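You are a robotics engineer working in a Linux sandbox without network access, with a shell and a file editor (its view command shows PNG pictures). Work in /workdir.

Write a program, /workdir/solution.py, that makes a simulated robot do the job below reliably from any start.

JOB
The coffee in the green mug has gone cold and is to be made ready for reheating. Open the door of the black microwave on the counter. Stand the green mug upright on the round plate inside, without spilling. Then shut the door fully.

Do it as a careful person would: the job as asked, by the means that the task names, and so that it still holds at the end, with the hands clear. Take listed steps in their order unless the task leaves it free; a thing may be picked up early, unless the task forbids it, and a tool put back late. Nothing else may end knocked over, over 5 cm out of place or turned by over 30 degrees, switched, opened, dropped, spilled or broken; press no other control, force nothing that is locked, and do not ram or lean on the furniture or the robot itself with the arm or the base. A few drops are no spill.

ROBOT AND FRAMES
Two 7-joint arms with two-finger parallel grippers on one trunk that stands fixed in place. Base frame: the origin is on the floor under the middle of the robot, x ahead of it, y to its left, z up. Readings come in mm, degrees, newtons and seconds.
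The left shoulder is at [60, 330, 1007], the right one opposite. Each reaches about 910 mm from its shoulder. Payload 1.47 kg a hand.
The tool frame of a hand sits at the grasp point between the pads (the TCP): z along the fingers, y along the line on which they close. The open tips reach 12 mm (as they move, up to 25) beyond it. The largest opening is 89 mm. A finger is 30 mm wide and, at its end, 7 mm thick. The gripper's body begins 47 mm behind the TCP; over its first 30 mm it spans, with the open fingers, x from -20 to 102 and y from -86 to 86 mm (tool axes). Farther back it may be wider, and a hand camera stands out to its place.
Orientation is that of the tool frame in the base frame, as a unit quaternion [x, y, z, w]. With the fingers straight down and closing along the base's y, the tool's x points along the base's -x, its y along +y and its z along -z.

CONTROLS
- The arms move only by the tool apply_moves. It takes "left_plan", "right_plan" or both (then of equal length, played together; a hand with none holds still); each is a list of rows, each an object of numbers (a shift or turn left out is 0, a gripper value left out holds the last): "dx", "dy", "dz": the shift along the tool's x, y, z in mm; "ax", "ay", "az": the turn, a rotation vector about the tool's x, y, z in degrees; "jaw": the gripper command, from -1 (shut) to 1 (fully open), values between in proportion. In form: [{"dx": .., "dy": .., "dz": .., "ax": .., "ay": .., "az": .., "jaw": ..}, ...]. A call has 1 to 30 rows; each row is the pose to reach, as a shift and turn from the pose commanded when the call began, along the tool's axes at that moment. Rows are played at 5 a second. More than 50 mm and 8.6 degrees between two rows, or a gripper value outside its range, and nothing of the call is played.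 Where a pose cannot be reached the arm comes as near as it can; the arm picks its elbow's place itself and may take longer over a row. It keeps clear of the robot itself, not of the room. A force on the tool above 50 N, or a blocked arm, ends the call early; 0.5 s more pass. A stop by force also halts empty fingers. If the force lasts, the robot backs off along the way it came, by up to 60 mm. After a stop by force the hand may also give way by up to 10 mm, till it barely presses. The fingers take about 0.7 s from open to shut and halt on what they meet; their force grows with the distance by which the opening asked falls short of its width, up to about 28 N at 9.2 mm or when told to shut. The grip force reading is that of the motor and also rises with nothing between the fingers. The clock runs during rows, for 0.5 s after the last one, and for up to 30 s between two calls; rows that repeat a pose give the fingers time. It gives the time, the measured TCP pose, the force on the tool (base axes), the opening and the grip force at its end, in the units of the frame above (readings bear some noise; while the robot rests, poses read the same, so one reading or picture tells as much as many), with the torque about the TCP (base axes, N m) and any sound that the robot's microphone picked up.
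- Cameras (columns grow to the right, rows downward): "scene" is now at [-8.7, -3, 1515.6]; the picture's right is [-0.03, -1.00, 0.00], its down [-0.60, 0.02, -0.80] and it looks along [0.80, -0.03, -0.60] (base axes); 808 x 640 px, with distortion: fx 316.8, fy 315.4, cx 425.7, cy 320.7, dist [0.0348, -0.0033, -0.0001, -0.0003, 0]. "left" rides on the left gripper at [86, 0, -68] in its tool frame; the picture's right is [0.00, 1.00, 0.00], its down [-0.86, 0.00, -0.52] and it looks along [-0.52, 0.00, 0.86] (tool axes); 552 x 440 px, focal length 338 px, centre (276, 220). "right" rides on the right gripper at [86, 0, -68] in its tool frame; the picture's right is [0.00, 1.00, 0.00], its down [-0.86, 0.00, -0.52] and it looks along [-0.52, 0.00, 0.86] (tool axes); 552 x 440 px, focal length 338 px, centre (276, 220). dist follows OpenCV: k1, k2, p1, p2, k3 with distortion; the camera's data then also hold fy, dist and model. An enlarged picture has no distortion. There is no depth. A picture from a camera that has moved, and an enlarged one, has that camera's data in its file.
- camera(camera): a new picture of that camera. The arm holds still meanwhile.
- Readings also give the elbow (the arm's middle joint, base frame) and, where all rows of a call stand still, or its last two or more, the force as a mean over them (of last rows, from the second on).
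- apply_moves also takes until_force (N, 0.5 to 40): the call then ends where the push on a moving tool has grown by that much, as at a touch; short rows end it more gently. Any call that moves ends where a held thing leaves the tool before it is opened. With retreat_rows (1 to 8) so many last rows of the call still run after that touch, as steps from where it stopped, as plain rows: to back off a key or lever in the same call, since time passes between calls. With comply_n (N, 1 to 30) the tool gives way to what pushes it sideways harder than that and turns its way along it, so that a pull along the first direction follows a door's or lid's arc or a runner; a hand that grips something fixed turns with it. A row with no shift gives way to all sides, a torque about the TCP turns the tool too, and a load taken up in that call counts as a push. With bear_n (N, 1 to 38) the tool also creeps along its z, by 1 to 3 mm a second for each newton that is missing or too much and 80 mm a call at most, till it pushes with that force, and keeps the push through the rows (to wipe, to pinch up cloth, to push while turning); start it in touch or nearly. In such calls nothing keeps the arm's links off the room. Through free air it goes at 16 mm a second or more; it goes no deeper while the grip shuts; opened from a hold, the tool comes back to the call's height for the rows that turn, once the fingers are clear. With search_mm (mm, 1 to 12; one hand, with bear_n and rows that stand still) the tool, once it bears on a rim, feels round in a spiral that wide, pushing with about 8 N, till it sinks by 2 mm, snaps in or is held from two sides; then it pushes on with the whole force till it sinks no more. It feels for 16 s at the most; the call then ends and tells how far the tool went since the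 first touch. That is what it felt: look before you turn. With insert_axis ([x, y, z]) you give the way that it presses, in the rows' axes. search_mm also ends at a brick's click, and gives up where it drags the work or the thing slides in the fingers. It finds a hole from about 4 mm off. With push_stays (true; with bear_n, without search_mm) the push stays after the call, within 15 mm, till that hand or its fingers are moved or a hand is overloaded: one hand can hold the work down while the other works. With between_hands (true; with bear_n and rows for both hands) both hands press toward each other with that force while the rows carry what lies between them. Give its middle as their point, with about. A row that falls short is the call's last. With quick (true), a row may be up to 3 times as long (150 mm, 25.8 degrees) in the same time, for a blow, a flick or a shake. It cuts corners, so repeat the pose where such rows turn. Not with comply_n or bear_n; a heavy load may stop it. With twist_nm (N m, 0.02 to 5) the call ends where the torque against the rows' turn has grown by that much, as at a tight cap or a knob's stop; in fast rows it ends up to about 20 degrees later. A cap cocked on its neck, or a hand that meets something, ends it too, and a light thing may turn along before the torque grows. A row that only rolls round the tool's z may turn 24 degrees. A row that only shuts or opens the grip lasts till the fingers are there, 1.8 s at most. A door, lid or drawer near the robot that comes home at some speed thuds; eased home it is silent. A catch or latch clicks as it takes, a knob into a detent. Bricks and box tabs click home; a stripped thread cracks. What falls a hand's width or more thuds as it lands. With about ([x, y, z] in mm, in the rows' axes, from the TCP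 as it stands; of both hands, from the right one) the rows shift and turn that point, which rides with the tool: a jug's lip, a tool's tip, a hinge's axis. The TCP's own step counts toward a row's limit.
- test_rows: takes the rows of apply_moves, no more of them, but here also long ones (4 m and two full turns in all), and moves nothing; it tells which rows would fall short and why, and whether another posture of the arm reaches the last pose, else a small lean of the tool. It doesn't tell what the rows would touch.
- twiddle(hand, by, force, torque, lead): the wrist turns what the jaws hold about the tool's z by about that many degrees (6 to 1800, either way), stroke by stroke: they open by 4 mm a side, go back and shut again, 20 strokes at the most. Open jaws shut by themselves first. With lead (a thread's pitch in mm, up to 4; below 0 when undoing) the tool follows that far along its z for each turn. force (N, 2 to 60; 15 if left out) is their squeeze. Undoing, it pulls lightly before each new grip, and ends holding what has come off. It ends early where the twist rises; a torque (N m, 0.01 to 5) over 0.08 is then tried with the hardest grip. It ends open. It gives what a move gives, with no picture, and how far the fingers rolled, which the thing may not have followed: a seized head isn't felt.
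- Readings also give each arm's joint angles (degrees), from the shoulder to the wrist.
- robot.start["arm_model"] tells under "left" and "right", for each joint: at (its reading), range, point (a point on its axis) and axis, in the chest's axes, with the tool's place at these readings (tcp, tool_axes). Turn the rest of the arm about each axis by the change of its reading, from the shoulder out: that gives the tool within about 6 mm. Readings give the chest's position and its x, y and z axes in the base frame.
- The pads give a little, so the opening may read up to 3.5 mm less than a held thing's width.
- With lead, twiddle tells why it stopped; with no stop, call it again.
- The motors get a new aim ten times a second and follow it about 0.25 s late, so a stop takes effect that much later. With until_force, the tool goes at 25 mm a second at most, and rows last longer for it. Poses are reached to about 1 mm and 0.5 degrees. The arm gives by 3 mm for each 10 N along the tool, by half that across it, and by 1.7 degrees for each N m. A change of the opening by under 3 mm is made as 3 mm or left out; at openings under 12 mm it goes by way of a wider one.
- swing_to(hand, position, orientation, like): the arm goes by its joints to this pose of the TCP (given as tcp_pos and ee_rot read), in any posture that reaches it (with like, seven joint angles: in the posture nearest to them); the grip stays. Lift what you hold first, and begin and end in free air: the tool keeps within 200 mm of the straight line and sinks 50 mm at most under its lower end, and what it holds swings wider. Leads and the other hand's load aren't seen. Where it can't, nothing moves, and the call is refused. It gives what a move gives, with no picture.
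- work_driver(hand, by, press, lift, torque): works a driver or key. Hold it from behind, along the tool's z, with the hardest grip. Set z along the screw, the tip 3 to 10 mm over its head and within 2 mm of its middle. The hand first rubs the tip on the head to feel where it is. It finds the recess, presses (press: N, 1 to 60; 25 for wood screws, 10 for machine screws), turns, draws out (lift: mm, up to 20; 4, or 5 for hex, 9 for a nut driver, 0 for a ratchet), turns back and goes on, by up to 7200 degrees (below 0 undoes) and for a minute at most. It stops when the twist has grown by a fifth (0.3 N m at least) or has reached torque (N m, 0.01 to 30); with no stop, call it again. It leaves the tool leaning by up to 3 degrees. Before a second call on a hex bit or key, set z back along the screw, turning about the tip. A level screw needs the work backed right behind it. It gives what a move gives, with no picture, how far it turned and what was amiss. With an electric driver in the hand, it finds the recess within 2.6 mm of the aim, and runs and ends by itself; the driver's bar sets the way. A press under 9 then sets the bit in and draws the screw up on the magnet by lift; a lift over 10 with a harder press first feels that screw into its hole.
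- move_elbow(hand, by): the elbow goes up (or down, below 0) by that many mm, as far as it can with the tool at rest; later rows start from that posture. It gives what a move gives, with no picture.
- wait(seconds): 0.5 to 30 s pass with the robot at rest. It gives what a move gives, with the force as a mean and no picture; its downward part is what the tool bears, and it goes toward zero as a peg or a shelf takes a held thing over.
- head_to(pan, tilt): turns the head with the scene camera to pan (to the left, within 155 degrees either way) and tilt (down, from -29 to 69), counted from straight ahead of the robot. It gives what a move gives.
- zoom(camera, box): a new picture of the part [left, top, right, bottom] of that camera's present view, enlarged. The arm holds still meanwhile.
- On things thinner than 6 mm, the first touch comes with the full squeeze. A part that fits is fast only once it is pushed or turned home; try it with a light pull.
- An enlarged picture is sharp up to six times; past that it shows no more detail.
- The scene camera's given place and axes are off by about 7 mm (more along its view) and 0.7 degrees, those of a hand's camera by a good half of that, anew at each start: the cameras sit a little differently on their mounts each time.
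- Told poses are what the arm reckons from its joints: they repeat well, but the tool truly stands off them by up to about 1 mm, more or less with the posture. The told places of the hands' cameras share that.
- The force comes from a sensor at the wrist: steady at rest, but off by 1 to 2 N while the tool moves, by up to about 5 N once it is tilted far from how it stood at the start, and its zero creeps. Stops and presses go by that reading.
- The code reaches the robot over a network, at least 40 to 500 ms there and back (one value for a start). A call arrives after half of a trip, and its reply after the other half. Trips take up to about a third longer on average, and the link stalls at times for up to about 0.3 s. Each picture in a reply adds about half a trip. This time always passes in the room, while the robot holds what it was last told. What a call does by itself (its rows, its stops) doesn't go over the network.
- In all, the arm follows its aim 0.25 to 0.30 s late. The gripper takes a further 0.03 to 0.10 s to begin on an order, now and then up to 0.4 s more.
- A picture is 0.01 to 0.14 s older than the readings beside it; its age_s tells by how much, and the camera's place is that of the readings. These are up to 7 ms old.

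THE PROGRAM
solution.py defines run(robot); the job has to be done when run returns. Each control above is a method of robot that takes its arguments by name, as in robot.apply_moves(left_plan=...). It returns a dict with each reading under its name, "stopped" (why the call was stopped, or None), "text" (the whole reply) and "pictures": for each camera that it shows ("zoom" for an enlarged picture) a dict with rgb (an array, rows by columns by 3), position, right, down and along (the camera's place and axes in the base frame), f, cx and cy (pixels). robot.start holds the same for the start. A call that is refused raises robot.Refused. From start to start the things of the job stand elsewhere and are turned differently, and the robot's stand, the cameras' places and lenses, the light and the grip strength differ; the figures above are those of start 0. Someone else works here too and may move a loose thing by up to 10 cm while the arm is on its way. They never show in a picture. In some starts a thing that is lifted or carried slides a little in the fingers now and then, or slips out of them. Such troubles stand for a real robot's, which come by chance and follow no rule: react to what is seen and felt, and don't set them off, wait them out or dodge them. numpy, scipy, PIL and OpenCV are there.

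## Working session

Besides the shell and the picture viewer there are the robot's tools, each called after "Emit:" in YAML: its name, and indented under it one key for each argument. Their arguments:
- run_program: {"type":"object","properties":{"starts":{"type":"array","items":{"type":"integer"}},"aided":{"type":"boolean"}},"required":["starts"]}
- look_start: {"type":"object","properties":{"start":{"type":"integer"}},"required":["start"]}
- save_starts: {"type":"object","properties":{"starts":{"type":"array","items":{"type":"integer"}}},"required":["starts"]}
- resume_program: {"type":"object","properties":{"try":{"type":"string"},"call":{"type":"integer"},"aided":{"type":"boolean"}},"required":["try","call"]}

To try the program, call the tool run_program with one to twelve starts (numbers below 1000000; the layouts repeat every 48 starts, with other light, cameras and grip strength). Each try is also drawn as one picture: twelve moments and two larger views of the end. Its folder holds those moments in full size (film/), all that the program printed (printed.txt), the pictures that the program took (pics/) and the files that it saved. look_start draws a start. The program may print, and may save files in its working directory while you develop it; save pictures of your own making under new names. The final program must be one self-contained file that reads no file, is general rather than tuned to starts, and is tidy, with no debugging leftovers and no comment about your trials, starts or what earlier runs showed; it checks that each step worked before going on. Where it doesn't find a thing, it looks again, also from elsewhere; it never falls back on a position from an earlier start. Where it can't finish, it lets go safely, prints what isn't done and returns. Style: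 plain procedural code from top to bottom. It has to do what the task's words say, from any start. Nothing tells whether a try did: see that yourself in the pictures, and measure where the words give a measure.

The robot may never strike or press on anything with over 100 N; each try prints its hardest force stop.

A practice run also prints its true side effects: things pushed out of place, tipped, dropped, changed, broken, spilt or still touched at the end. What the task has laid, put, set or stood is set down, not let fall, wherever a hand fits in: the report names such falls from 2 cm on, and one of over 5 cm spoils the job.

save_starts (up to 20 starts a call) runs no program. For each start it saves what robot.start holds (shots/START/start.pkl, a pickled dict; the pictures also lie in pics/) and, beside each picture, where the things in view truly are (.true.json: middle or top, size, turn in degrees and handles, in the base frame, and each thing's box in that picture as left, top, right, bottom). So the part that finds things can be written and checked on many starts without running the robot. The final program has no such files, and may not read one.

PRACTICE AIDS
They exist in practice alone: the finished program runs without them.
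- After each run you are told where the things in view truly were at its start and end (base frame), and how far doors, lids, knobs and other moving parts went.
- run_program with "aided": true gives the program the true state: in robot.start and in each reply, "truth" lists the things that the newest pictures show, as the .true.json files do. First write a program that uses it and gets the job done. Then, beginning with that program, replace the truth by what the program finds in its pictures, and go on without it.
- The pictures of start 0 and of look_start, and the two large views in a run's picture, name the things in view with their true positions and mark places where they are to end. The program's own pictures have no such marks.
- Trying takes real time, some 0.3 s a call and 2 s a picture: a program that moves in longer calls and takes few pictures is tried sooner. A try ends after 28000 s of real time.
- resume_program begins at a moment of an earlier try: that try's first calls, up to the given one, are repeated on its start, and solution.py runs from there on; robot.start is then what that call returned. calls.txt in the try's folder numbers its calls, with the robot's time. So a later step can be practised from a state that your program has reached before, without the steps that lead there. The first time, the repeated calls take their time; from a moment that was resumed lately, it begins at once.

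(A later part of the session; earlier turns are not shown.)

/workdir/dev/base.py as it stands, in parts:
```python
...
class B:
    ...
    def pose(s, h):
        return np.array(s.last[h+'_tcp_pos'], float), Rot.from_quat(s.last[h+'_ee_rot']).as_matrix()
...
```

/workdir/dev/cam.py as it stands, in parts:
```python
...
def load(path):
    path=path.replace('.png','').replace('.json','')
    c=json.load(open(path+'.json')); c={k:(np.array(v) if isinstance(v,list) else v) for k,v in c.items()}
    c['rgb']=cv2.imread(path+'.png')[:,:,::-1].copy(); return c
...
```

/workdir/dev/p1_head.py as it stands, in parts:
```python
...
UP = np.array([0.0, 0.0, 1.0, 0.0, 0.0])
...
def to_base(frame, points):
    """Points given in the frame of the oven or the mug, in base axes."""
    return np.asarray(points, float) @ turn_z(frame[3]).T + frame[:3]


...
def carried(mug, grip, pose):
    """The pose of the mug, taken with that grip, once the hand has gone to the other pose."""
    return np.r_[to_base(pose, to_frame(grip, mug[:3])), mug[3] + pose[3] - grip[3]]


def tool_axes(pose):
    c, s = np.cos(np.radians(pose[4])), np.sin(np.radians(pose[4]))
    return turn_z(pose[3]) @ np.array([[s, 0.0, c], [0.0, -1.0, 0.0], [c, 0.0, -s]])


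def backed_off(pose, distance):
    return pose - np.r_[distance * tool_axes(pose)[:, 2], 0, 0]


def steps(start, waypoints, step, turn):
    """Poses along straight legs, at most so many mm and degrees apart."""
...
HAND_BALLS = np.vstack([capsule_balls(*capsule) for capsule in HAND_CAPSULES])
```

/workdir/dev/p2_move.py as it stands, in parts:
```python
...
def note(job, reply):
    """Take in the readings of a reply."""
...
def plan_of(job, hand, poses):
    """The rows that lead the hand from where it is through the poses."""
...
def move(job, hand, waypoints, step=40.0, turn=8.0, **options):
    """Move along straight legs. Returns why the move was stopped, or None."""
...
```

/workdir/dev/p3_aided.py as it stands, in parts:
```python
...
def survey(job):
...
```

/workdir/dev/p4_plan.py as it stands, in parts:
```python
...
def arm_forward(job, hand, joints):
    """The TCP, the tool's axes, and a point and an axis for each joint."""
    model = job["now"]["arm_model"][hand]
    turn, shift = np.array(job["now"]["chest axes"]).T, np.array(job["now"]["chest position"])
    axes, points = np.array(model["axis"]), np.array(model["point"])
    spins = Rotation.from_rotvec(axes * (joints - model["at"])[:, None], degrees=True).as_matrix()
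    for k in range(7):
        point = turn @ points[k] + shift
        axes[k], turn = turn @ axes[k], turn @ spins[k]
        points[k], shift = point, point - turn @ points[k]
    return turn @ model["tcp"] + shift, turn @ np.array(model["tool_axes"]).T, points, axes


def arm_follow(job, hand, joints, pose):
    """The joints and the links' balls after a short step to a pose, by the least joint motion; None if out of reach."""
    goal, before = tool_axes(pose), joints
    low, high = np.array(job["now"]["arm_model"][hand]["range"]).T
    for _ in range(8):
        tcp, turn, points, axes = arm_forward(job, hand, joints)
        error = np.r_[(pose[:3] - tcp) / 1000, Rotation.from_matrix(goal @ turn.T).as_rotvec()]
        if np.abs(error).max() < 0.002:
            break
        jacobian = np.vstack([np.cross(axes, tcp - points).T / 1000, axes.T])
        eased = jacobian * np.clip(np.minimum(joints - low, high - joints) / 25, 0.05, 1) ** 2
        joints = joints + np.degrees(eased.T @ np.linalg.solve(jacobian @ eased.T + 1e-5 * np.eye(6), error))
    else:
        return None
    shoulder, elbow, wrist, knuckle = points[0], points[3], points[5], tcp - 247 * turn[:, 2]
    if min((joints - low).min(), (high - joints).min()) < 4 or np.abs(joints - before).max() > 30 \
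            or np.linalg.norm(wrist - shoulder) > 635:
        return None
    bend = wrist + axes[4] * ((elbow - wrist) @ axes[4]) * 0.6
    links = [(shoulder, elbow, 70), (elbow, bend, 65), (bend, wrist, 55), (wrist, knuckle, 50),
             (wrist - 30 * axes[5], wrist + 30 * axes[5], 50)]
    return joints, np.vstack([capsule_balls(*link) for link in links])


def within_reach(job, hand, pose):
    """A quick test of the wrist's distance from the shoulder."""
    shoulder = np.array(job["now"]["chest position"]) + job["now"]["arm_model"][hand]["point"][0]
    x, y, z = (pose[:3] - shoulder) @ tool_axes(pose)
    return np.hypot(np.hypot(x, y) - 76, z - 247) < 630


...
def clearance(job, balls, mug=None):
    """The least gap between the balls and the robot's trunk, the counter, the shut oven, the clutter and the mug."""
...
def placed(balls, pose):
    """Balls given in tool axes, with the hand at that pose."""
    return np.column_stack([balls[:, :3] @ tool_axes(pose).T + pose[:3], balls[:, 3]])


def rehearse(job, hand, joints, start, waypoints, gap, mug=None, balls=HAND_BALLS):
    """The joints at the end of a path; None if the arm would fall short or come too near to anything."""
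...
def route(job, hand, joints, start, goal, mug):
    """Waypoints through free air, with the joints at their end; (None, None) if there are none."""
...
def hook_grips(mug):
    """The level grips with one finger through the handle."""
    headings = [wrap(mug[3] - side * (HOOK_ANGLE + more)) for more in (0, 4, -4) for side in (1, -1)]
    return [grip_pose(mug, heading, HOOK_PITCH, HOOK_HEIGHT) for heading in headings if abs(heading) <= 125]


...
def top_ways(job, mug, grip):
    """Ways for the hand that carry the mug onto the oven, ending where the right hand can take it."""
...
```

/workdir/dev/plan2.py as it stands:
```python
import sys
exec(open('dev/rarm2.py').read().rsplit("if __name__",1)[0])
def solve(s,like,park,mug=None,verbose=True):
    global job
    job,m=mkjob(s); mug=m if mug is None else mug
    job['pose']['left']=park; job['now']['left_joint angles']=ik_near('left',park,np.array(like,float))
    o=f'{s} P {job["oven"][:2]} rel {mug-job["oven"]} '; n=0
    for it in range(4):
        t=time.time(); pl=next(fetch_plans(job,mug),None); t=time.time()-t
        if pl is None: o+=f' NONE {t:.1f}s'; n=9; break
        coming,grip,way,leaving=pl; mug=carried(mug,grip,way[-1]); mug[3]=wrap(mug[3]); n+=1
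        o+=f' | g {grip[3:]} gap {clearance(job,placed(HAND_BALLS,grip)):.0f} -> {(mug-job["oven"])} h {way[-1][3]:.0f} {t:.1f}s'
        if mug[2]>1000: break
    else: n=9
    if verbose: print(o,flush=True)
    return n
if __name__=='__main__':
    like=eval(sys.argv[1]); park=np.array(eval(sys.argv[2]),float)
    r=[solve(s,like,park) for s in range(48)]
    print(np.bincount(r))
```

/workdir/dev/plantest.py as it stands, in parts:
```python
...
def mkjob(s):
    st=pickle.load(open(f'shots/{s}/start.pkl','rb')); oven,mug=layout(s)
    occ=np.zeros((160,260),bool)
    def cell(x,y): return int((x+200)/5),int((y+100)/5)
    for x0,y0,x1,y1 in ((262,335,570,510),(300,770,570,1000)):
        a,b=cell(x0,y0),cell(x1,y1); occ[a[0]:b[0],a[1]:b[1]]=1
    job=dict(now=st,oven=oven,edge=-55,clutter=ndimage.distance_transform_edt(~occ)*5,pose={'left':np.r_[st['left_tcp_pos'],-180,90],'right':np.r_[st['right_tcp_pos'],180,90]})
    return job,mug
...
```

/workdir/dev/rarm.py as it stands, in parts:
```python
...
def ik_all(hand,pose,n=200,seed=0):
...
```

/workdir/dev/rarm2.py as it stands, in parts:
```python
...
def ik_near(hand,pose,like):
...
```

```bash
cd /workdir; cat > /tmp/v.py <<'EOF'
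import sys
exec(open('dev/plan2.py').read().rsplit("if __name__",1)[0])
park=np.array([300,540,1270,0,65.])
for like in ([-2,-42,-26,103,-6,92,-26],[-60,-45,20,105,30,95,-60],[-100,-60,45,110,70,100,-70]):
 for s in (2,4,0):
  job,m=mkjob(s); mug=np.r_[to_base(job['oven'],(40,330-job['oven'][1],0)),80]
  q=ik_near('left',park,np.array(like,float)); grip=hook_grips(mug)[0]; front=backed_off(grip,100)
  coming,q1=route(job,'left',q,park,front,mug); print(like,s,q,q1)
  q2=rehearse(job,'left',q1,front,[grip],3)
  if q2 is None: continue
  for way in top_ways(job,mug,grip)[::3]:
    qq=q2
    for p in steps(grip,way,35,8):
        a=arm_follow(job,'left',qq,p)
        if a is None: print('   fail',p,qq,within_reach(job,'left',p)); break
        qq=a[0]
        if clearance(job,a[1])<15: print('   link',p,qq); break
    else: print('   ok',qq, route(job,'left',rehearse(job,'left',qq,p,[backed_off(p,100)],3),backed_off(p,100),park,carried(mug,grip,p))[1])
EOF
python3 /tmp/v.py
```

```text
[-2, -42, -26, 103, -6, 92, -26] 2 [ -2. -42. -25. 103.  -6.  92. -26.] [ 67. -71. -98. 175. -14. -44. -71.]
   fail [ 604.   67. 1250.    5.    8.] [157. -27. -92. 101.  68. -72. -82.] True
   fail [ 605.   37. 1250.   -2.    8.] [160. -28. -92. 100.  66. -69. -83.] True
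[-2, -42, -26, 103, -6, 92, -26] 4 [ -2. -42. -26. 103.  -6.  92. -26.] [ 67. -71. -98. 175. -14. -44. -71.]
   ok [ 69.  36. -33.  65. 114. -54. -88.] None
   ok [ 80.  12. -37. 104.  83. -41. -64.] None
[-2, -42, -26, 103, -6, 92, -26] 0 [ -2. -42. -25. 104.  -6.  92. -26.] [  89.  -68. -101.  156.  -14.  -46.  -63.]
   fail [ 691.   81. 1250.   -1.    8.] [ 160.  -33. -100.   89.   64.  -58.  -89.] True
   fail [ 694.   50. 1250.   -4.    8.] [ 167.  -35. -103.   84.   63.  -58.  -92.] True
[-60, -45, 20, 105, 30, 95, -60] 2 [-69. -33.   6. 102.  26.  99. -57.] None
[-60, -45, 20, 105, 30, 95, -60] 4 [-69. -33.   6. 102.  26.  99. -57.] None
[-60, -45, 20, 105, 30, 95, -60] 0 [-69. -33.   6. 102.  26.  99. -57.] [ -51.   -5.   37.  149.  141.   55. -156.]
   fail [672. 270. 980. -14.   8.] [ -45.   11.   44.  129.  156.   40. -171.] True
   fail [672. 270. 980. -14.   8.] [ -45.   11.   44.  129.  156.   40. -171.] True
[-100, -60, 45, 110, 70, 100, -70] 2 [-113.  -40.   24.   99.   44.  113.  -75.] None
[-100, -60, 45, 110, 70, 100, -70] 4 [-113.  -40.   24.   99.   44.  113.  -75.] None
[-100, -60, 45, 110, 70, 100, -70] 0 [-113.  -40.   24.   99.   44.  113.  -75.] [ -99.  -59.   86.  154.  156.   83. -116.]
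   fail [672. 209. 980. -10.   8.] [ -92.  -58.   95.  132.  168.   50. -114.] True
   fail [672. 209. 980. -10.   8.] [ -92.  -58.   95.  132.  168.   50. -114.] True
```

```bash
cd /workdir; cat > /tmp/v.py <<'EOF'
import sys
exec(open('dev/plan2.py').read().rsplit("if __name__",1)[0])
G=np.array([480,400,1200,-10,8.])
base,_=mkjob(0)
sols=ik_all('left',G,300)
sols=[q for q in sols if q[1]<0]
sols.sort(key=lambda q:(q[5]>0,q[0]))
for q in sols[int(sys.argv[1])::2]:
  o=''
  for P in STANDS:
    job['oven']=np.array([*P,900,0.]); mug=np.r_[to_base(job['oven'],(40,np.clip(330-P[1],200,500),0)),80]
    grip=hook_grips(mug)[0]; front=backed_off(grip,100)
    coming,q1=route(job,'left',q,G,front,mug)
    q2=rehearse(job,'left',q1,front,[grip],3)
    if q2 is None: o+=' a   '; continue
    o+=' '
    for way in top_ways(job,mug,grip):
        q3=rehearse(job,'left',q2,grip,way,3); p=way[-1]
        o+='-' if q3 is None else 'l' if route(job,'left',rehearse(job,'left',q3,p,[backed_off(p,100)],3),backed_off(p,100),G,carried(mug,grip,p))[1] is None else 'Y'
  print(q,arm_forward(job,'left',q)[2][3],o,flush=True)
EOF
export OMP_NUM_THREADS=1; (timeout 550 python3 /tmp/v.py 0 > /tmp/a.txt 2>&1 &  timeout 550 python3 /tmp/v.py 1 > /tmp/b.txt 2>&1; wait); cat /tmp/a.txt /tmp/b.txt
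```

```text
[-103.  -39.   44.  142.  -69.  -84.   72.] [ 132.  186. 1258.]  -lll -llY --YY a    ---- -YYY a    a    llll llll
[-43. -26.  -1. 145. -79. -54.  60.] [   0.  276. 1294.]  ---- ---- ---- ---- ---- ---- ---- ---l ---- ----
[ 17. -43. -46. 147. -86. -21.  50.] [ -93.  417. 1247.]  ---- -lll ---- -lll llll -lll ---- lYYY ---- ---l
[ 26. -55. -42. 159. -26. -10.  -9.] [-120.  459. 1206.]  --ll ---- --YY --YY YYYY -YYY ---- -YYY ---- --ll
[ 29. -57. -32. 159.  20. -10. -46.] [-121.  461. 1204.]  ---- ---- ---- ---- YYYY ---- ---- -YYl ---- ----
[ 33. -56. -26. 153.  66. -11. -86.] [-111.  467. 1209.]  ---- ---- ---- ---- ---Y ---- ---- ---- ---- ----
[  33.  -53.  -26.  141.  116.  -10. -136.] [ -99.  462. 1221.]  ---- ---- ---- ---- ---- ---- ---- ---- ---- ----
[  48.  -61.  -30.  147.   86.  -23. -111.] [ -78.  522. 1188.]  ---- ---- ---- ---- ---Y ---- ---- ---- ---- ----
[  89.  -86.  -33.  144.   75.  -66. -124.] [  84.  620. 1070.]  ---- ---- ---- ---- ---l ---- ---- ---- ---- ----
[-79. -67.  34. 152. 112.  74. -88.] [  39.   78. 1164.]  a    a    a    a    a    a    a    a    a    a   
[  -5.  -47.   -5.  149.   97.   17. -103.] [-119.  319. 1245.]  ---- ---- ---- ---- ll-l ---- ---- ---- ---- ----
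[ 51. -81. -55. 149. -98.  23.  42.] [ -86.  579. 1080.]  ---- ---- ---- -lll lllY llll ---- YYYY -llY ----
[-82. -31.  30. 143. -74. -71.  66.] [  71.  218. 1283.]  ---- ---- ---- ---l YYYY ---- ---- lllY llll llll
[-17. -28. -22. 145. -82. -43.  57.] [ -38.  320. 1288.]  ---- ---l ---- ---- ---- ---- ---- ---l ---- ----
[ 26. -54. -46. 156. -49. -11.  10.] [-116.  459. 1210.]  ---- ---- --YY --YY ---- -YYY ---- -YYY ---- ----
[  27.  -53.  -22.  147.   95.   -6. -112.] [-111.  441. 1224.]  ---- ---- ---- ---- ---- ---- ---- ---- ---- ----
[  30.  -51.  -51.  140. -119.  -10.   80.] [ -98.  470. 1218.]  ---- ---- ---- -YYY YYYY YYYY ---- YYYY -YYY --ll
[  33.  -50.  -44.  132. -163.  -10.  131.] [ -89.  469. 1224.]  a    a    a    a    a    a    a    a    a    a   
[  34.  -52.  -30.  136.  136.  -10. -158.] [ -94.  465. 1224.]  ---- ---- ---- ---- ---- ---- ---- ---- ---- ----
[  70.  -74.  -35.  145.   81.  -45. -117.] [  -6.  593. 1130.]  ---- ---- ---- ---- ---Y ---- ---- ---- ---- ----
[-111.  -92.   40.  156.  130.  107.  -71.] [ 196.   67. 1037.]  ---- -lll a    ---- a    a    ---- llll llll llll
[-51. -53.  22. 151. 105.  50. -95.] [ -53.  157. 1221.]  a    a    ---- ---- Ylll ---- ---- -Yll a    a   
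[ 38. -63. -54. 148. -94.   3.  48.] [-108.  515. 1168.]  ---- ---- ---- -YYY YYYY lllY ---- YYYY -YYY ---l
[  65. -101.  -52.  150. -103.   45.   37.] [-29. 613. 984.]  ---- ---- ---- -lll llll -lll ---- llll --ll ----
```

```bash
cd /workdir; cat > /tmp/v.py <<'EOF'
import sys
exec(open('dev/plan2.py').read().rsplit("if __name__",1)[0])
G=np.array([480,400,1200,-10,8.])
q=ik_near('left',G,np.array([58,-91,-54,150,-100,34,40.]))
for P in STANDS[:4]:
    job['oven']=np.array([*P,900,0.]); mug=np.r_[to_base(job['oven'],(40,np.clip(330-P[1],200,500),0)),80]
    grip=hook_grips(mug)[0]; front=backed_off(grip,100)
    coming,q1=route(job,'left',q,G,front,mug)
    q2=rehearse(job,'left',q1,front,[grip],3); print(P,q1,q2)
    way=top_ways(job,mug,grip)[2]; qq=q2
    for p in steps(grip,way+[backed_off(way[-1],100)],35,8):
        a=arm_follow(job,'left',qq,p)
        if a is None: print('   fail',p,qq,within_reach(job,'left',p)); break
        qq=a[0]; print('      ',p,qq,round(clearance(job,a[1])),round(clearance(job,placed(HAND_BALLS,p))))
EOF
python3 /tmp/v.py | awk 'NR<60'
```

```text
(634, -22) [  73. -104.  -97.  141. -154.   22.   50.] [  94. -107.  -93.  124. -159.   25.   54.]
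       [672. 331. 980. -17.   8.] [  94. -105.  -90.  124. -154.   27.   51.] 91 63
       [672. 300. 980. -15.   8.] [  97. -107.  -89.  127. -159.   33.   56.] 95 63
       [672. 270. 980. -14.   8.] [ 101. -107.  -88.  129. -164.   40.   60.] 100 63
       [672. 239. 980. -12.   8.] [ 105. -108.  -88.  131. -168.   47.   63.] 103 63
   fail [672. 209. 980. -10.   8.] [ 105. -108.  -88.  131. -168.   47.   63.] True
(684, 28) [  83. -104.  -94.  131. -154.   22.   51.] [ 103. -106.  -91.  112. -157.   22.   53.]
       [722. 331. 980. -17.   8.] [ 103. -104.  -88.  113. -152.   24.   50.] 91 63
       [722. 296. 980. -14.   8.] [ 106. -106.  -86.  117. -160.   33.   56.] 98 63
       [722. 262. 980. -11.   8.] [ 110. -107.  -86.  119. -166.   41.   61.] 104 63
       [722. 228. 980.  -8.   8.] [ 115. -108.  -85.  121. -171.   50.   65.] 109 63
       [ 722.  228. 1014.   -8.    8.] [ 117. -108.  -80.  122. -166.   52.   61.] 122 97
       [ 722.  228. 1048.   -8.    8.] [ 119. -108.  -76.  121. -162.   55.   57.] 140 127
       [ 722.  228. 1081.   -8.    8.] [ 121. -108.  -71.  121. -158.   58.   53.] 161 127
       [ 722.  228. 1115.   -8.    8.] [ 124. -107.  -66.  120. -155.   61.   50.] 185 127
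       [ 722.  228. 1149.   -8.    8.] [ 127. -107.  -61.  118. -152.   64.   47.] 197 127
       [ 722.  228. 1182.   -8.    8.] [ 131. -106.  -56.  116. -150.   67.   44.] 197 129
       [ 722.  228. 1216.   -8.    8.] [ 135. -104.  -51.  113. -148.   70.   41.] 197 138
       [ 722.  228. 1250.   -8.    8.] [ 138. -102.  -47.  110. -147.   73.   38.] 197 153
       [ 728.  196. 1250.   -7.    8.] [ 143. -100.  -48.  108. -151.   75.   41.] 197 126
       [ 733.  164. 1250.   -5.    8.] [ 148.  -98.  -49.  105. -155.   78.   44.] 197 101
       [ 739.  132. 1250.   -3.    8.] [ 153.  -96.  -51.  102. -158.   80.   47.] 197 83
       [ 744.  100. 1250.   -2.    8.] [ 157.  -93.  -53.   97. -161.   81.   50.] 181 67
       [ 750.   69. 1250.   -0.    8.] [ 162.  -89.  -56.   92. -162.   82.   54.] 161 63
       [ 755.   37. 1250.    2.    8.] [ 166.  -84.  -60.   85. -162.   82.   57.] 146 63
   fail [ 761.    5. 1250.    3.    8.] [ 166.  -84.  -60.   85. -162.   82.   57.] True
(534, 28) [  49. -103. -106.  159. -148.   18.   38.] [  73. -110. -100.  144. -158.   27.   48.]
       [572. 331. 980. -17.   8.] [  74. -109.  -95.  145. -152.   30.   46.] 91 63
       [572. 296. 980. -14.   8.] [  79. -110.  -95.  149. -161.   39.   55.] 97 63
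       [572. 262. 980. -11.   8.] [  85. -111.  -94.  151. -168.   49.   61.] 104 63
   fail [572. 228. 980.  -8.   8.] [  85. -111.  -94.  151. -168.   49.   61.] True
(584, 78) [  62. -104. -101.  150. -152.   21.   46.] [  84. -108.  -96.  134. -159.   26.   52.]
       [622. 331. 980. -17.   8.] [  85. -107.  -92.  135. -154.   28.   50.] 91 63
       [622. 304. 980. -13.   8.] [  88. -108.  -91.  139. -162.   39.   58.] 100 63
       [622. 278. 980.  -8.   8.] [  92. -109.  -91.  142. -168.   50.   63.] 109 63
       [ 622.  278. 1014.   -8.    8.] [  94. -109.  -85.  143. -163.   52.   60.] 122 97
       [ 622.  278. 1048.   -8.    8.] [  96. -108.  -79.  143. -157.   55.   58.] 140 127
       [ 622.  278. 1081.   -8.    8.] [  99. -108.  -74.  142. -152.   58.   55.] 162 127
       [ 622.  278. 1115.   -8.    8.] [ 102. -108.  -68.  140. -147.   62.   52.] 186 127
       [ 622.  278. 1149.   -8.    8.] [ 106. -107.  -62.  138. -143.   65.   50.] 194 127
       [ 622.  278. 1182.   -8.    8.] [ 111. -106.  -56.  136. -140.   69.   48.] 197 129
       [ 622.  278. 1216.   -8.    8.] [ 115. -105.  -50.  133. -137.   73.   45.] 197 138
       [ 622.  278. 1250.   -8.    8.] [ 120. -103.  -45.  129. -135.   76.   43.] 197 153
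       [ 628.  246. 1250.   -7.    8.] [ 125. -101.  -46.  128. -139.   81.   46.] 197 126
       [ 633.  214. 1250.   -5.    8.] [ 130.  -98.  -47.  127. -143.   84.   50.] 194 101
       [ 639.  182. 1250.   -3.    8.] [ 135.  -95.  -49.  125. -147.   88.   53.] 189 83
       [ 644.  150. 1250.   -2.    8.] [ 140.  -92.  -51.  122. -150.   91.   56.] 181 67
       [ 650.  119. 1250.   -0.    8.] [ 145.  -89.  -53.  118. -152.   93.   59.] 164 63
       [ 655.   87. 1250.    2.    8.] [ 151.  -85.  -56.  113. -154.   96.   62.] 148 63
       [ 661.   55. 1250.    3.    8.] [ 156.  -82.  -59.  108. -156.   97.   64.] 138 63
       [ 666.   23. 1250.    5.    8.] [ 162.  -78.  -62.  102. -156.   98.   66.] 131 63
       [ 666.   23. 1220.    5.    8.] [ 160.  -81.  -64.  106. -158.   99.   69.] 125 33
       [ 633.   20. 1225.    5.    8.] [ 160.  -81.  -62.  111. -157.  104.   69.] 152 38
       [ 600.   17. 1229.    5.    8.] [ 160.  -80.  -60.  115. -156.  109.   70.] 179 43
       [ 567.   14. 1234.    5.    8.] [ 161.  -79.  -59.  119. -154.  114.   71.] 196 48
```

```bash
cd /workdir; cat > dev/e5.py <<'EOF'
def swing(job,hand,pose,like):
    return note(job,job["robot"].swing_to(hand=hand,position=pose[:3].tolist(),orientation=Rotation.from_matrix(tool_axes(pose)).as_quat().tolist(),like=list(like)))
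def run(robot):
    job = {"robot": robot, "now": {}, "pose": {"left": np.r_[0, 0, 0, -180.0, 90], "right": np.r_[0, 0, 0, 180.0, 90]}}
    note(job, robot.start)
    for h in ('right','left'): park(job,h)
    survey(job); P=job['oven']; log=[]
    G=np.array([440,450,1230,-10,8.])
    for like in ([58,-91,-54,150,-100,34,40],[38,-63,-54,148,-94,3,48],[26,-54,-46,156,-49,-11,10]):
        swing(job,'left',G,like); q0=job['now']['left_joint angles']
        mug=np.r_[to_base(job['oven'],(30,np.clip(330-P[1],200,500),0)),80]
        grip=hook_grips(mug)[0]; front=backed_off(grip,100)
        way=[front+130*UP,front,grip]+top_ways(job,mug,grip)[1]; way+=[backed_off(way[-1],100)]
        t=robot.test_rows(**plan_of(job,'left',way+[G]))['text']
        print(np.round(q0).tolist(),t[:330].replace('\n',' '))
        tr=[(job['pose']['left'].copy(),np.array(q0))]; done=[]
        for p in steps(job['pose']['left'],way,70,16):
            s=move(job,'left',[p]); tr.append((job['pose']['left'].copy(),np.array(job['now']['left_joint angles'])))
            if s: print('stop',s[:80],np.round(p).tolist(),job['now']['left_joint angles']); break
            done.append(p)
        log.append(tr); pickle.dump(log,open('traj.pkl','wb'))
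        s=move(job,'left',done[::-1]+[G])
        if s: print('back',s[:60])
EOF
cat dev/p1_head.py dev/p2_move.py dev/p3_aided.py dev/p4_plan.py dev/e5.py > solution.py
```

```text
(no output)
```

Emit:
run_program:
  starts: [0,2]
  aided: true

```text
start 0: the program ran to its end; ended at 108 s after 74 calls; force stops 0; side effects: none; picture: runs/020_start0/film.png
truly, at the start (base frame, mm): microwave door middle [648.0, -194.0, 1041.0], turned to 0.0 degrees (shut 0.0, open 100.0); mug middle [809.0, 298.0, 947.0], turned -2.0 degrees; microwave power dial middle [620.0, -424.0, 1094.0], turned to 180.0 degrees (shut 0.0, open 180.0); microwave timer dial middle [620.0, -424.0, 997.0], turned to 0.0 degrees (shut 0.0, open 300.0)
truly, at the end (base frame, mm): microwave door middle [648.0, -194.0, 1041.0], turned to 0.0 degrees (shut 0.0, open 100.0); mug middle [809.0, 298.0, 947.0], turned -2.0 degrees; microwave power dial middle [620.0, -424.0, 1094.0], turned to 180.0 degrees (shut 0.0, open 180.0); microwave timer dial middle [620.0, -424.0, 997.0], turned to 0.0 degrees (shut 0.0, open 300.0)
truly, parts that move: microwave door turns from 0 (shut) to 100 (open) degrees: 0 at the start, 0 to 0 on the way, 0 at the end; microwave power dial turns from 0 (shut) to 180 (open) degrees: 180 at the start, 180 to 180 on the way, 180 at the end; microwave timer dial turns from 0 (shut) to 300 (open) degrees: 0 at the start, 0 to 0 on the way, 0 at the end; coffee machine lid turns from 0 (shut) to 100 (open) degrees: -0 at the start, -0 to -0 on the way, -0 at the end; microwave turntable turns from 0 (shut) to 90 (open) degrees: 0 at the start, 0 to 0 on the way, 0 at the end
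[19.0, -47.0, -49.0, 130.0, -132.0, -26.0, 96.0] every row is in reach
stop the arm fell short [724.0, -92.0, 1250.0, 10.0, 8.0] [175.4, -54.8, -90.0, 74.9, -135.9, 81.5, 79.8]
[10.0, -41.0, -47.0, 133.0, -117.0, -33.0, 82.0] every row is in reach
stop the arm fell short [724.0, -92.0, 1250.0, 10.0, 8.0] [175.3, -58.7, -85.0, 75.6, -140.6, 83.9, 77.3]
[-23.0, -27.0, -27.0, 136.0, -97.0, -52.0, 70.0] every row is in reach
stop the arm fell short [709.0, -24.0, 1250.0, 5.0, 8.0] [40.3, 48.4, 17.5, 30.7, 94.8, -55.9, -110.1]

start 2: the program ran to its end; ended at 116 s after 81 calls; force stops 0; side effects: none; picture: runs/020_start2/film.png
truly, at the start (base frame, mm): microwave door middle [548.0, -144.0, 1041.0], turned to 0.0 degrees (shut 0.0, open 100.0); mug middle [671.0, 155.0, 947.0], turned -30.0 degrees; microwave power dial middle [520.0, -374.0, 1094.0], turned to 180.0 degrees (shut 0.0, open 180.0); microwave timer dial middle [520.0, -374.0, 997.0], turned to 0.0 degrees (shut 0.0, open 300.0)
truly, at the end (base frame, mm): microwave door middle [548.0, -144.0, 1041.0], turned to 0.0 degrees (shut 0.0, open 100.0); mug middle [671.0, 155.0, 947.0], turned -30.0 degrees; microwave power dial middle [520.0, -374.0, 1094.0], turned to 180.0 degrees (shut 0.0, open 180.0); microwave timer dial middle [520.0, -374.0, 997.0], turned to 0.0 degrees (shut 0.0, open 300.0)
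truly, parts that move: microwave door turns from 0 (shut) to 100 (open) degrees: 0 at the start, 0 to 0 on the way, 0 at the end; microwave power dial turns from 0 (shut) to 180 (open) degrees: 180 at the start, 180 to 180 on the way, 180 at the end; microwave timer dial turns from 0 (shut) to 300 (open) degrees: 0 at the start, 0 to 0 on the way, 0 at the end; coffee machine switch turns from -7 (shut) to 7 (open) degrees: -7 at the start, -7 to -7 on the way, -7 at the end; microwave turntable turns from 0 (shut) to 90 (open) degrees: 0 at the start, 0 to 0 on the way, 0 at the end; coffee machine lid turns from 0 (shut) to 100 (open) degrees: -0 at the start, -0 to -0 on the way, -0 at the end
[19.0, -47.0, -49.0, 130.0, -132.0, -26.0, 96.0] every row is in reach
[7.0, -39.0, -46.0, 134.0, -113.0, -35.0, 79.0] every row is in reach
[-23.0, -27.0, -27.0, 136.0, -97.0, -52.0, 70.0] every row is in reach
```

```bash
cd /workdir; cat > /tmp/v.py <<'EOF'
import sys
exec(open('dev/plan2.py').read().rsplit("if __name__",1)[0].replace('',''))
def free(q,p0,p1,ease=True):
    low,high=np.array(job['now']['arm_model']['left']['range']).T
    for pose in steps(p0,[p1],10,3):
      for _ in range(3):
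        tcp,turn,points,axes=arm_forward(job,'left',q)
        e=np.r_[(pose[:3]-tcp)/1000,Rotation.from_matrix(tool_axes(pose)@turn.T).as_rotvec()]
        J=np.vstack([np.cross(axes,tcp-points).T/1000,axes.T]); q=q+np.degrees(J.T@np.linalg.solve(J@J.T+1e-6*np.eye(6),e))
    return q
for r,k in (('020_start0',0),('020_start0',2),('020_start2',0)):
    tr=pickle.load(open(f'runs/{r}/traj.pkl','rb'))[k]; print(r,k)
    for (p0,q0),(p1,q1) in zip(tr,tr[1:]):
        print(p1,q1,'res',q1-free(q0,p0,p1))
EOF
python3 /tmp/v.py
```

```text
020_start0 0
[ 482.  420. 1185.  -13.    8.] [  36.  -52.  -58.  136. -131.  -13.   87.] res [-0.  0. -0.  0.  2. -0. -2.]
[ 526.  389. 1139.  -14.    8.] [  55.  -61.  -67.  138. -141.    2.   88.] res [-0.  1.  0. -0. -2. -1.  3.]
[ 567.  360. 1094.  -17.    8.] [  70.  -67.  -76.  136. -149.   10.   86.] res [ 0. -1. -0.  0.  1.  0. -1.]
[ 567.  360. 1029.  -17.    8.] [  72.  -76.  -84.  139. -160.   14.   85.] res [-0. -0.  0.  0.  0.  0. -0.]
[567. 359. 964. -17.   8.] [  73.  -92.  -96.  141. -164.   18.   70.] res [ -1.  -6.  -1.   1.   8.   1. -13.]
[615. 346. 957. -17.   8.] [  83.  -94.  -95.  132. -166.   20.   71.] res [ 0.  1.  0. -0. -0. -0.  1.]
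[662. 332. 950. -17.   8.] [  93.  -96.  -95.  124. -166.   22.   70.] res [-0. -0.  0.  0.  0.  0. -1.]
[662. 331. 980. -17.   8.] [  93.  -93.  -92.  125. -162.   22.   70.] res [-0. -0.  0.  0.  0.  0. -0.]
[662. 280. 981. -14.   8.] [  98.  -95.  -90.  130. -166.   36.   73.] res [-0.  1. -0. -0. -0. -0.  1.]
[662. 228. 980. -11.   8.] [ 105.  -96.  -90.  133. -169.   48.   76.] res [-0. -0.  0. -0.  0. -0.  0.]
[662. 178. 980.  -9.   8.] [ 114.  -92.  -90.  133. -171.   59.   84.] res [-0.  4. -1. -0.  1. -1.  4.]
[ 662.  177. 1047.   -8.    8.] [ 115.  -89.  -81.  132. -160.   61.   78.] res [ 0. -0.  0.  0.  0.  0. -1.]
[ 662.  179. 1116.   -8.    8.] [ 116.  -84.  -72.  129. -150.   62.   75.] res [-0.  1. -0. -0.  0. -1.  1.]
[ 662.  178. 1182.   -9.    8.] [ 119.  -82.  -65.  124. -141.   63.   69.] res [ 0. -1.  0.  0. -0.  1. -0.]
[ 663.  178. 1249.   -8.    8.] [ 122.  -77.  -59.  117. -133.   65.   63.] res [-0.  0. -0.  0.  0. -0. -0.]
[ 677.  110. 1251.   -4.    8.] [ 135.  -69.  -64.  110. -137.   73.   71.] res [ 0.  0.  0. -0.  0.  0.  0.]
[ 694.   43. 1250.    1.    8.] [ 150.  -64.  -71.   99. -140.   80.   76.] res [-0. -0.  0.  0. -0.  0.  0.]
[ 707.  -23. 1250.    5.    8.] [ 168.  -61.  -79.   84. -142.   84.   76.] res [ 0.  0. -0. -0.  0. -0. -0.]
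[ 716.  -46. 1248.    7.    8.] [ 175.  -55.  -90.   75. -136.   82.   80.] res [-0.  7. -7. -1.  8. -4.  4.]
020_start0 2
[ 482.  420. 1184.  -12.    8.] [-17. -22. -25. 144. -82. -50.  53.] res [ 0. -0. -0. -0. -0.  0.  0.]
[ 525.  390. 1140.  -15.    8.] [-13. -13. -22. 147. -67. -53.  39.] res [ 0.  0. -0. -0. -0. -0.  0.]
[ 568.  359. 1095.  -17.    8.] [ -8.  -0. -18. 146. -52. -59.  26.] res [ 0.  0. -0. -0. -0.  0. -0.]
[ 567.  360. 1028.  -17.    8.] [ -8.  11. -17. 149. -45. -70.  17.] res [-0. -0.  0.  0.  0.  0.  0.]
[567. 360. 964. -17.   8.] [ -8.  25. -15. 148. -40. -80.  10.] res [-0. -0.  0.  0. -0.  0. -0.]
[616. 345. 956. -17.   8.] [ -7.  30. -12. 139. -36. -76.  12.] res [-0. -0.  0.  0. -0.  0.  0.]
[662. 331. 951. -17.   8.] [ -5.  35.  -9. 130. -32. -72.  13.] res [-0. -0.  0.  0.  0.  0. -0.]
[661. 331. 980. -17.   8.] [ -5.  29. -10. 132. -34. -67.  14.] res [-0. -0.  0. -0.  0.  0. -0.]
[664. 280. 980. -14.   8.] [  2.  28.  -6. 135. -20. -66.   9.] res [-0. -0.  0.  0. -0.  0.  0.]
[662. 228. 980. -11.   8.] [ 10.  27.  -3. 136.  -4. -65.   2.] res [-0. -0.  0. -0. -0. -0. -0.]
[663. 180. 979.  -8.   8.] [ 18.  29.   0. 133.  11. -64.  -4.] res [ 0. -0.  0.  0.  0. -0. -0.]
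[ 661.  176. 1048.   -8.    8.] [ 20.  17.   0. 134.  14. -54.  -7.] res [-0. -0.  0. -0.  0.  0. -0.]
[ 663.  178. 1115.   -8.    8.] [ 20.   8.   0. 132.  18. -43. -11.] res [-0.  0.  0. -0. -0. -0. -0.]
[ 662.  178. 1182.   -9.    8.] [ 22.   1.   0. 128.  26. -33. -20.] res [ 0.  0.  0. -0.  0. -0. -0.]
[ 662.  178. 1251.   -9.    8.] [ 22.  -3.   3. 118.  47. -23. -41.] res [-0. -0.  0.  0. -0.  0.  0.]
[ 677.  111. 1250.   -4.    8.] [ 29.  11.   9.  96.  78. -35. -72.] res [ 0. -0. -0. -0.  0. -0. -0.]
[ 693.   43. 1249.    1.    8.] [ 36.  29.  12.  67.  90. -47. -90.] res [-0. -0.  0.  0.  0. -0. -0.]
[ 701.    9. 1249.    3.    8.] [  40.   48.   18.   31.   95.  -56. -110.] res [-1. -1.  1.  2. -1.  0.  1.]
020_start2 0
[ 449.  420. 1185.  -12.    8.] [  27.  -54.  -53.  139. -132.  -17.   89.] res [-0.  0. -0.  0.  2. -0. -2.]
[ 458.  390. 1139.  -15.    8.] [  36.  -62.  -60.  147. -135.   -7.   84.] res [-0.  0. -0.  0.  1. -0. -2.]
[ 467.  360. 1094.  -17.    8.] [  46.  -69.  -67.  151. -146.    2.   86.] res [-0.  1.  1. -0. -3. -1.  3.]
[ 468.  359. 1028.  -17.    8.] [  49.  -78.  -80.  156. -157.    8.   82.] res [-0. -1. -0.  0.  1.  0. -2.]
[466. 359. 964. -17.   8.] [  50.  -90.  -99.  157. -163.   11.   66.] res [ -1.  -5.  -4.   1.   8.   1. -14.]
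[515. 345. 956. -17.   8.] [  62.  -97. -100.  151. -163.   19.   62.] res [-0. -2. -1.  0.  2.  1. -4.]
[563. 331. 950. -17.   8.] [  73. -101.  -99.  144. -164.   24.   62.] res [-0. -0.  0.  0.  0. -0. -1.]
[561. 330. 980. -17.   8.] [  74.  -97.  -94.  146. -158.   25.   62.] res [ 0. -0. -0. -0.  0.  0. -0.]
[562. 280. 980. -13.   8.] [  80. -100.  -93.  151. -166.   41.   69.] res [ 0.  2.  1. -0. -0. -1.  3.]
[562. 227. 979.  -9.   8.] [  92.  -94.  -91.  155. -171.   59.   81.] res [ 0.  8.  2. -0.  1. -1.  8.]
[ 561.  228. 1048.   -8.    8.] [  93.  -93.  -78.  154. -156.   61.   76.] res [-0.  0.  0. -0. -0. -0. -0.]
[ 563.  228. 1115.   -8.    8.] [  97.  -91.  -66.  150. -143.   64.   71.] res [-0. -0.  0.  0.  0. -0. -0.]
[ 562.  228. 1183.   -8.    8.] [ 101.  -87.  -56.  144. -132.   66.   67.] res [-0.  0. -0.  0. -0. -0. -0.]
[ 562.  229. 1248.   -9.    8.] [ 104.  -83.  -48.  136. -124.   68.   63.] res [-0.  0.  0. -0.  0. -0.  0.]
[ 578.  161. 1250.   -4.    8.] [ 116.  -71.  -51.  131. -128.   76.   73.] res [ 0. -0.  0.  0. -0.  0. -0.]
[ 593.   93. 1251.    1.    8.] [ 129.  -60.  -58.  122. -128.   84.   82.] res [-0.  0.  0.  0.  0. -0. -0.]
[ 609.   25. 1249.    5.    8.] [ 146.  -51.  -69.  109. -129.   90.   87.] res [-0.  0.  0.  0.  0. -0.  0.]
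[ 624.  -42. 1250.   10.    8.] [ 169.  -48.  -83.   92. -130.   95.   87.] res [-0. -0.  0.  0.  0.  0.  0.]
[ 625.  -41. 1220.   10.    8.] [ 167.  -49.  -85.   96. -131.   95.   91.] res [-0.  0. -0.  0.  0. -0.  0.]
[ 575.  -51. 1227.   10.    8.] [ 167.  -46.  -80.  101. -127.  101.   92.] res [-0. -0.  0.  0. -0.  0. -0.]
[ 526.  -59. 1234.   10.    8.] [ 168.  -44.  -77.  104. -124.  106.   94.] res [-0. -0.  0.  0. -0. -0. -0.]
```

```bash
cd /workdir; sed -i 's|np.minimum(joints - low, high - joints) / 25, 0.05, 1) \*\* 2|(np.minimum(joints - low, high - joints) - 3) / 12, 0.05, 1) ** 2|; s|(high - joints).min()) < 4 or|(high - joints).min()) < 2 or|' dev/p4_plan.py; grep -n "eased =\|) < 2 or" dev/p4_plan.py; cat > /tmp/v.py <<'EOF'
import sys
exec(open('dev/plan2.py').read().rsplit("if __name__",1)[0])
G=np.array([440,450,1230,-10,8.])
print(ik_near('left',G,np.array([58,-91,-54,150,-100,34,40.])))
G=np.array([520,430,1230,-10,8.])
sols=ik_all('left',G,300)
sols=[q for q in sols if q[1]>0]
sols.sort(key=lambda q:(q[5]>0,q[0]))
for q in sols[int(sys.argv[1])::2]:
  o=''
  for P in STANDS:
    job['oven']=np.array([*P,900,0.]); mug=np.r_[to_base(job['oven'],(40,np.clip(330-P[1],200,500),0)),80]
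    grip=hook_grips(mug)[0]; front=backed_off(grip,100)
    coming,q1=route(job,'left',q,G,front,mug)
    q2=rehearse(job,'left',q1,front,[grip],3)
    if q2 is None: o+=' a   '; continue
    o+=' '
    for way in top_ways(job,mug,grip):
        q3=rehearse(job,'left',q2,grip,way,3); p=way[-1]
        o+='-' if q3 is None else 'l' if route(job,'left',rehearse(job,'left',q3,p,[backed_off(p,100)],3),backed_off(p,100),G,carried(mug,grip,p))[1] is None else 'Y'
  print(q,arm_forward(job,'left',q)[2][3],o,flush=True)
EOF
export OMP_NUM_THREADS=1; (timeout 550 python3 /tmp/v.py 0 > /tmp/a.txt 2>&1 &  timeout 550 python3 /tmp/v.py 1 > /tmp/b.txt 2>&1; wait); cat /tmp/a.txt /tmp/b.txt
```

```text
26:        eased = jacobian * np.clip((np.minimum(joints - low, high - joints) - 3) / 12, 0.05, 1) ** 2
31:    if min((joints - low).min(), (high - joints).min()) < 2 or np.abs(joints - before).max() > 30 \
[ 53. -99. -49. 148. -84.  40.  23.]
[-150.   46.  151.  140.   73.   -2.  -94.] [ -81.  442. 1245.]  ---- ---- --YY --YY YYYY -YYY ---- -YYY ---- ----
[-145.   50.  145.  146.   43.   -7.  -68.] [ -82.  468. 1230.]  ---- ---- --YY --YY YYYl -YYY ---- -YYY ---- ----
[-144.   51.  133.  148.  -20.   -7.  -15.] [ -83.  481. 1220.]  ---- ---- --YY --YY --YY -YYY ---- --YY ---- llll
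[-140.   43.  125.  122. -144.  -15.  109.] [ -47.  477. 1243.]  -YYY -YYY YYYY YY-Y YYYY YYYY YYYY YYYY YYYY YYYY
[ -99.   75.  141.  131.   83.  -50. -130.] [  49.  604. 1123.]  ---- ---- --lY --YY YYYY -YYY ---- -YYY ---- ----
[  67.   33. -127.  129.  -69.  -80.   76.] [ 150.  224. 1270.]  -lll -llY ---- ---- --YY ---- llYY ---l llll YYYY
[160.  18. 160. 131. -84. -47.  64.] [  13.  332. 1301.]  a    a    ---- ---- ---- ---- ---- ---- a    a   
[-115.   88.  125.  139.  -98.   34.   35.] [ -22.  613. 1049.]  ---- --l- ---- YYYY YYYY YYYY ---- YYYY YYYY ----
[  84.   64. -139.  142.  118.   83.  -85.] [ 121.   90. 1171.]  ---- --ll a    ---- a    a    ---- ---- llll ----
[ 128.   41. -159.  140.  103.   47.  -97.] [ -21.  196. 1261.]  ---- ---- ---- ---- llll ---- ---- -lll ---- ----
[ 53. -99. -49. 148. -84.  40.  23.]
[-149.   37.  125.  130. -105.  -20.   71.] [ -49.  448. 1258.]  ---- -YYY ---- YYYY YYYY YYYY ---- YYYY YYYY YYYY
[-144.   51.  140.  148.   18.   -7.  -47.] [ -84.  474. 1224.]  ---- ---- --YY ---Y YYYY -YYl ---- -YYY ---- ----
[-143.   51.  128.  146.  -43.   -7.    3.] [ -80.  488. 1217.]  ---- ---- --YY --YY ---- -YYY ---- --Y- ---- ----
[-133.   49.  140.  124.  133.  -15. -162.] [ -47.  495. 1231.]  ---- ---- ---- ---- ---- ---- ---- ---- ---- ----
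[ -67.   95.  153.  128.   67.  -83. -142.] [ 195.  594. 1028.]  ---- ---- ---- ---- ---- ---- ---- ---- ---- ----
[ 110.   18. -157.  130.  -78.  -60.   68.] [  63.  280. 1301.]  ---- ---- ---- ---- ---- ---- ---- ---l llll ---l
[-136.   56.  122.  140.  -77.    0.   32.] [ -74.  520. 1193.]  -lll -lll ---- ---- YYYY YYYY ---- --ll llll llll
[  57.   89. -137.  146.  138.  110.  -68.] [ 250.  106. 1051.]  ---- -lll ---- ---- ---- ---- ---- YYll llll llll
[ 107.   49. -147.  140.  108.   62.  -93.] [  31.  140. 1234.]  a    ---- a    a    a    a    a    a    a    a   
```

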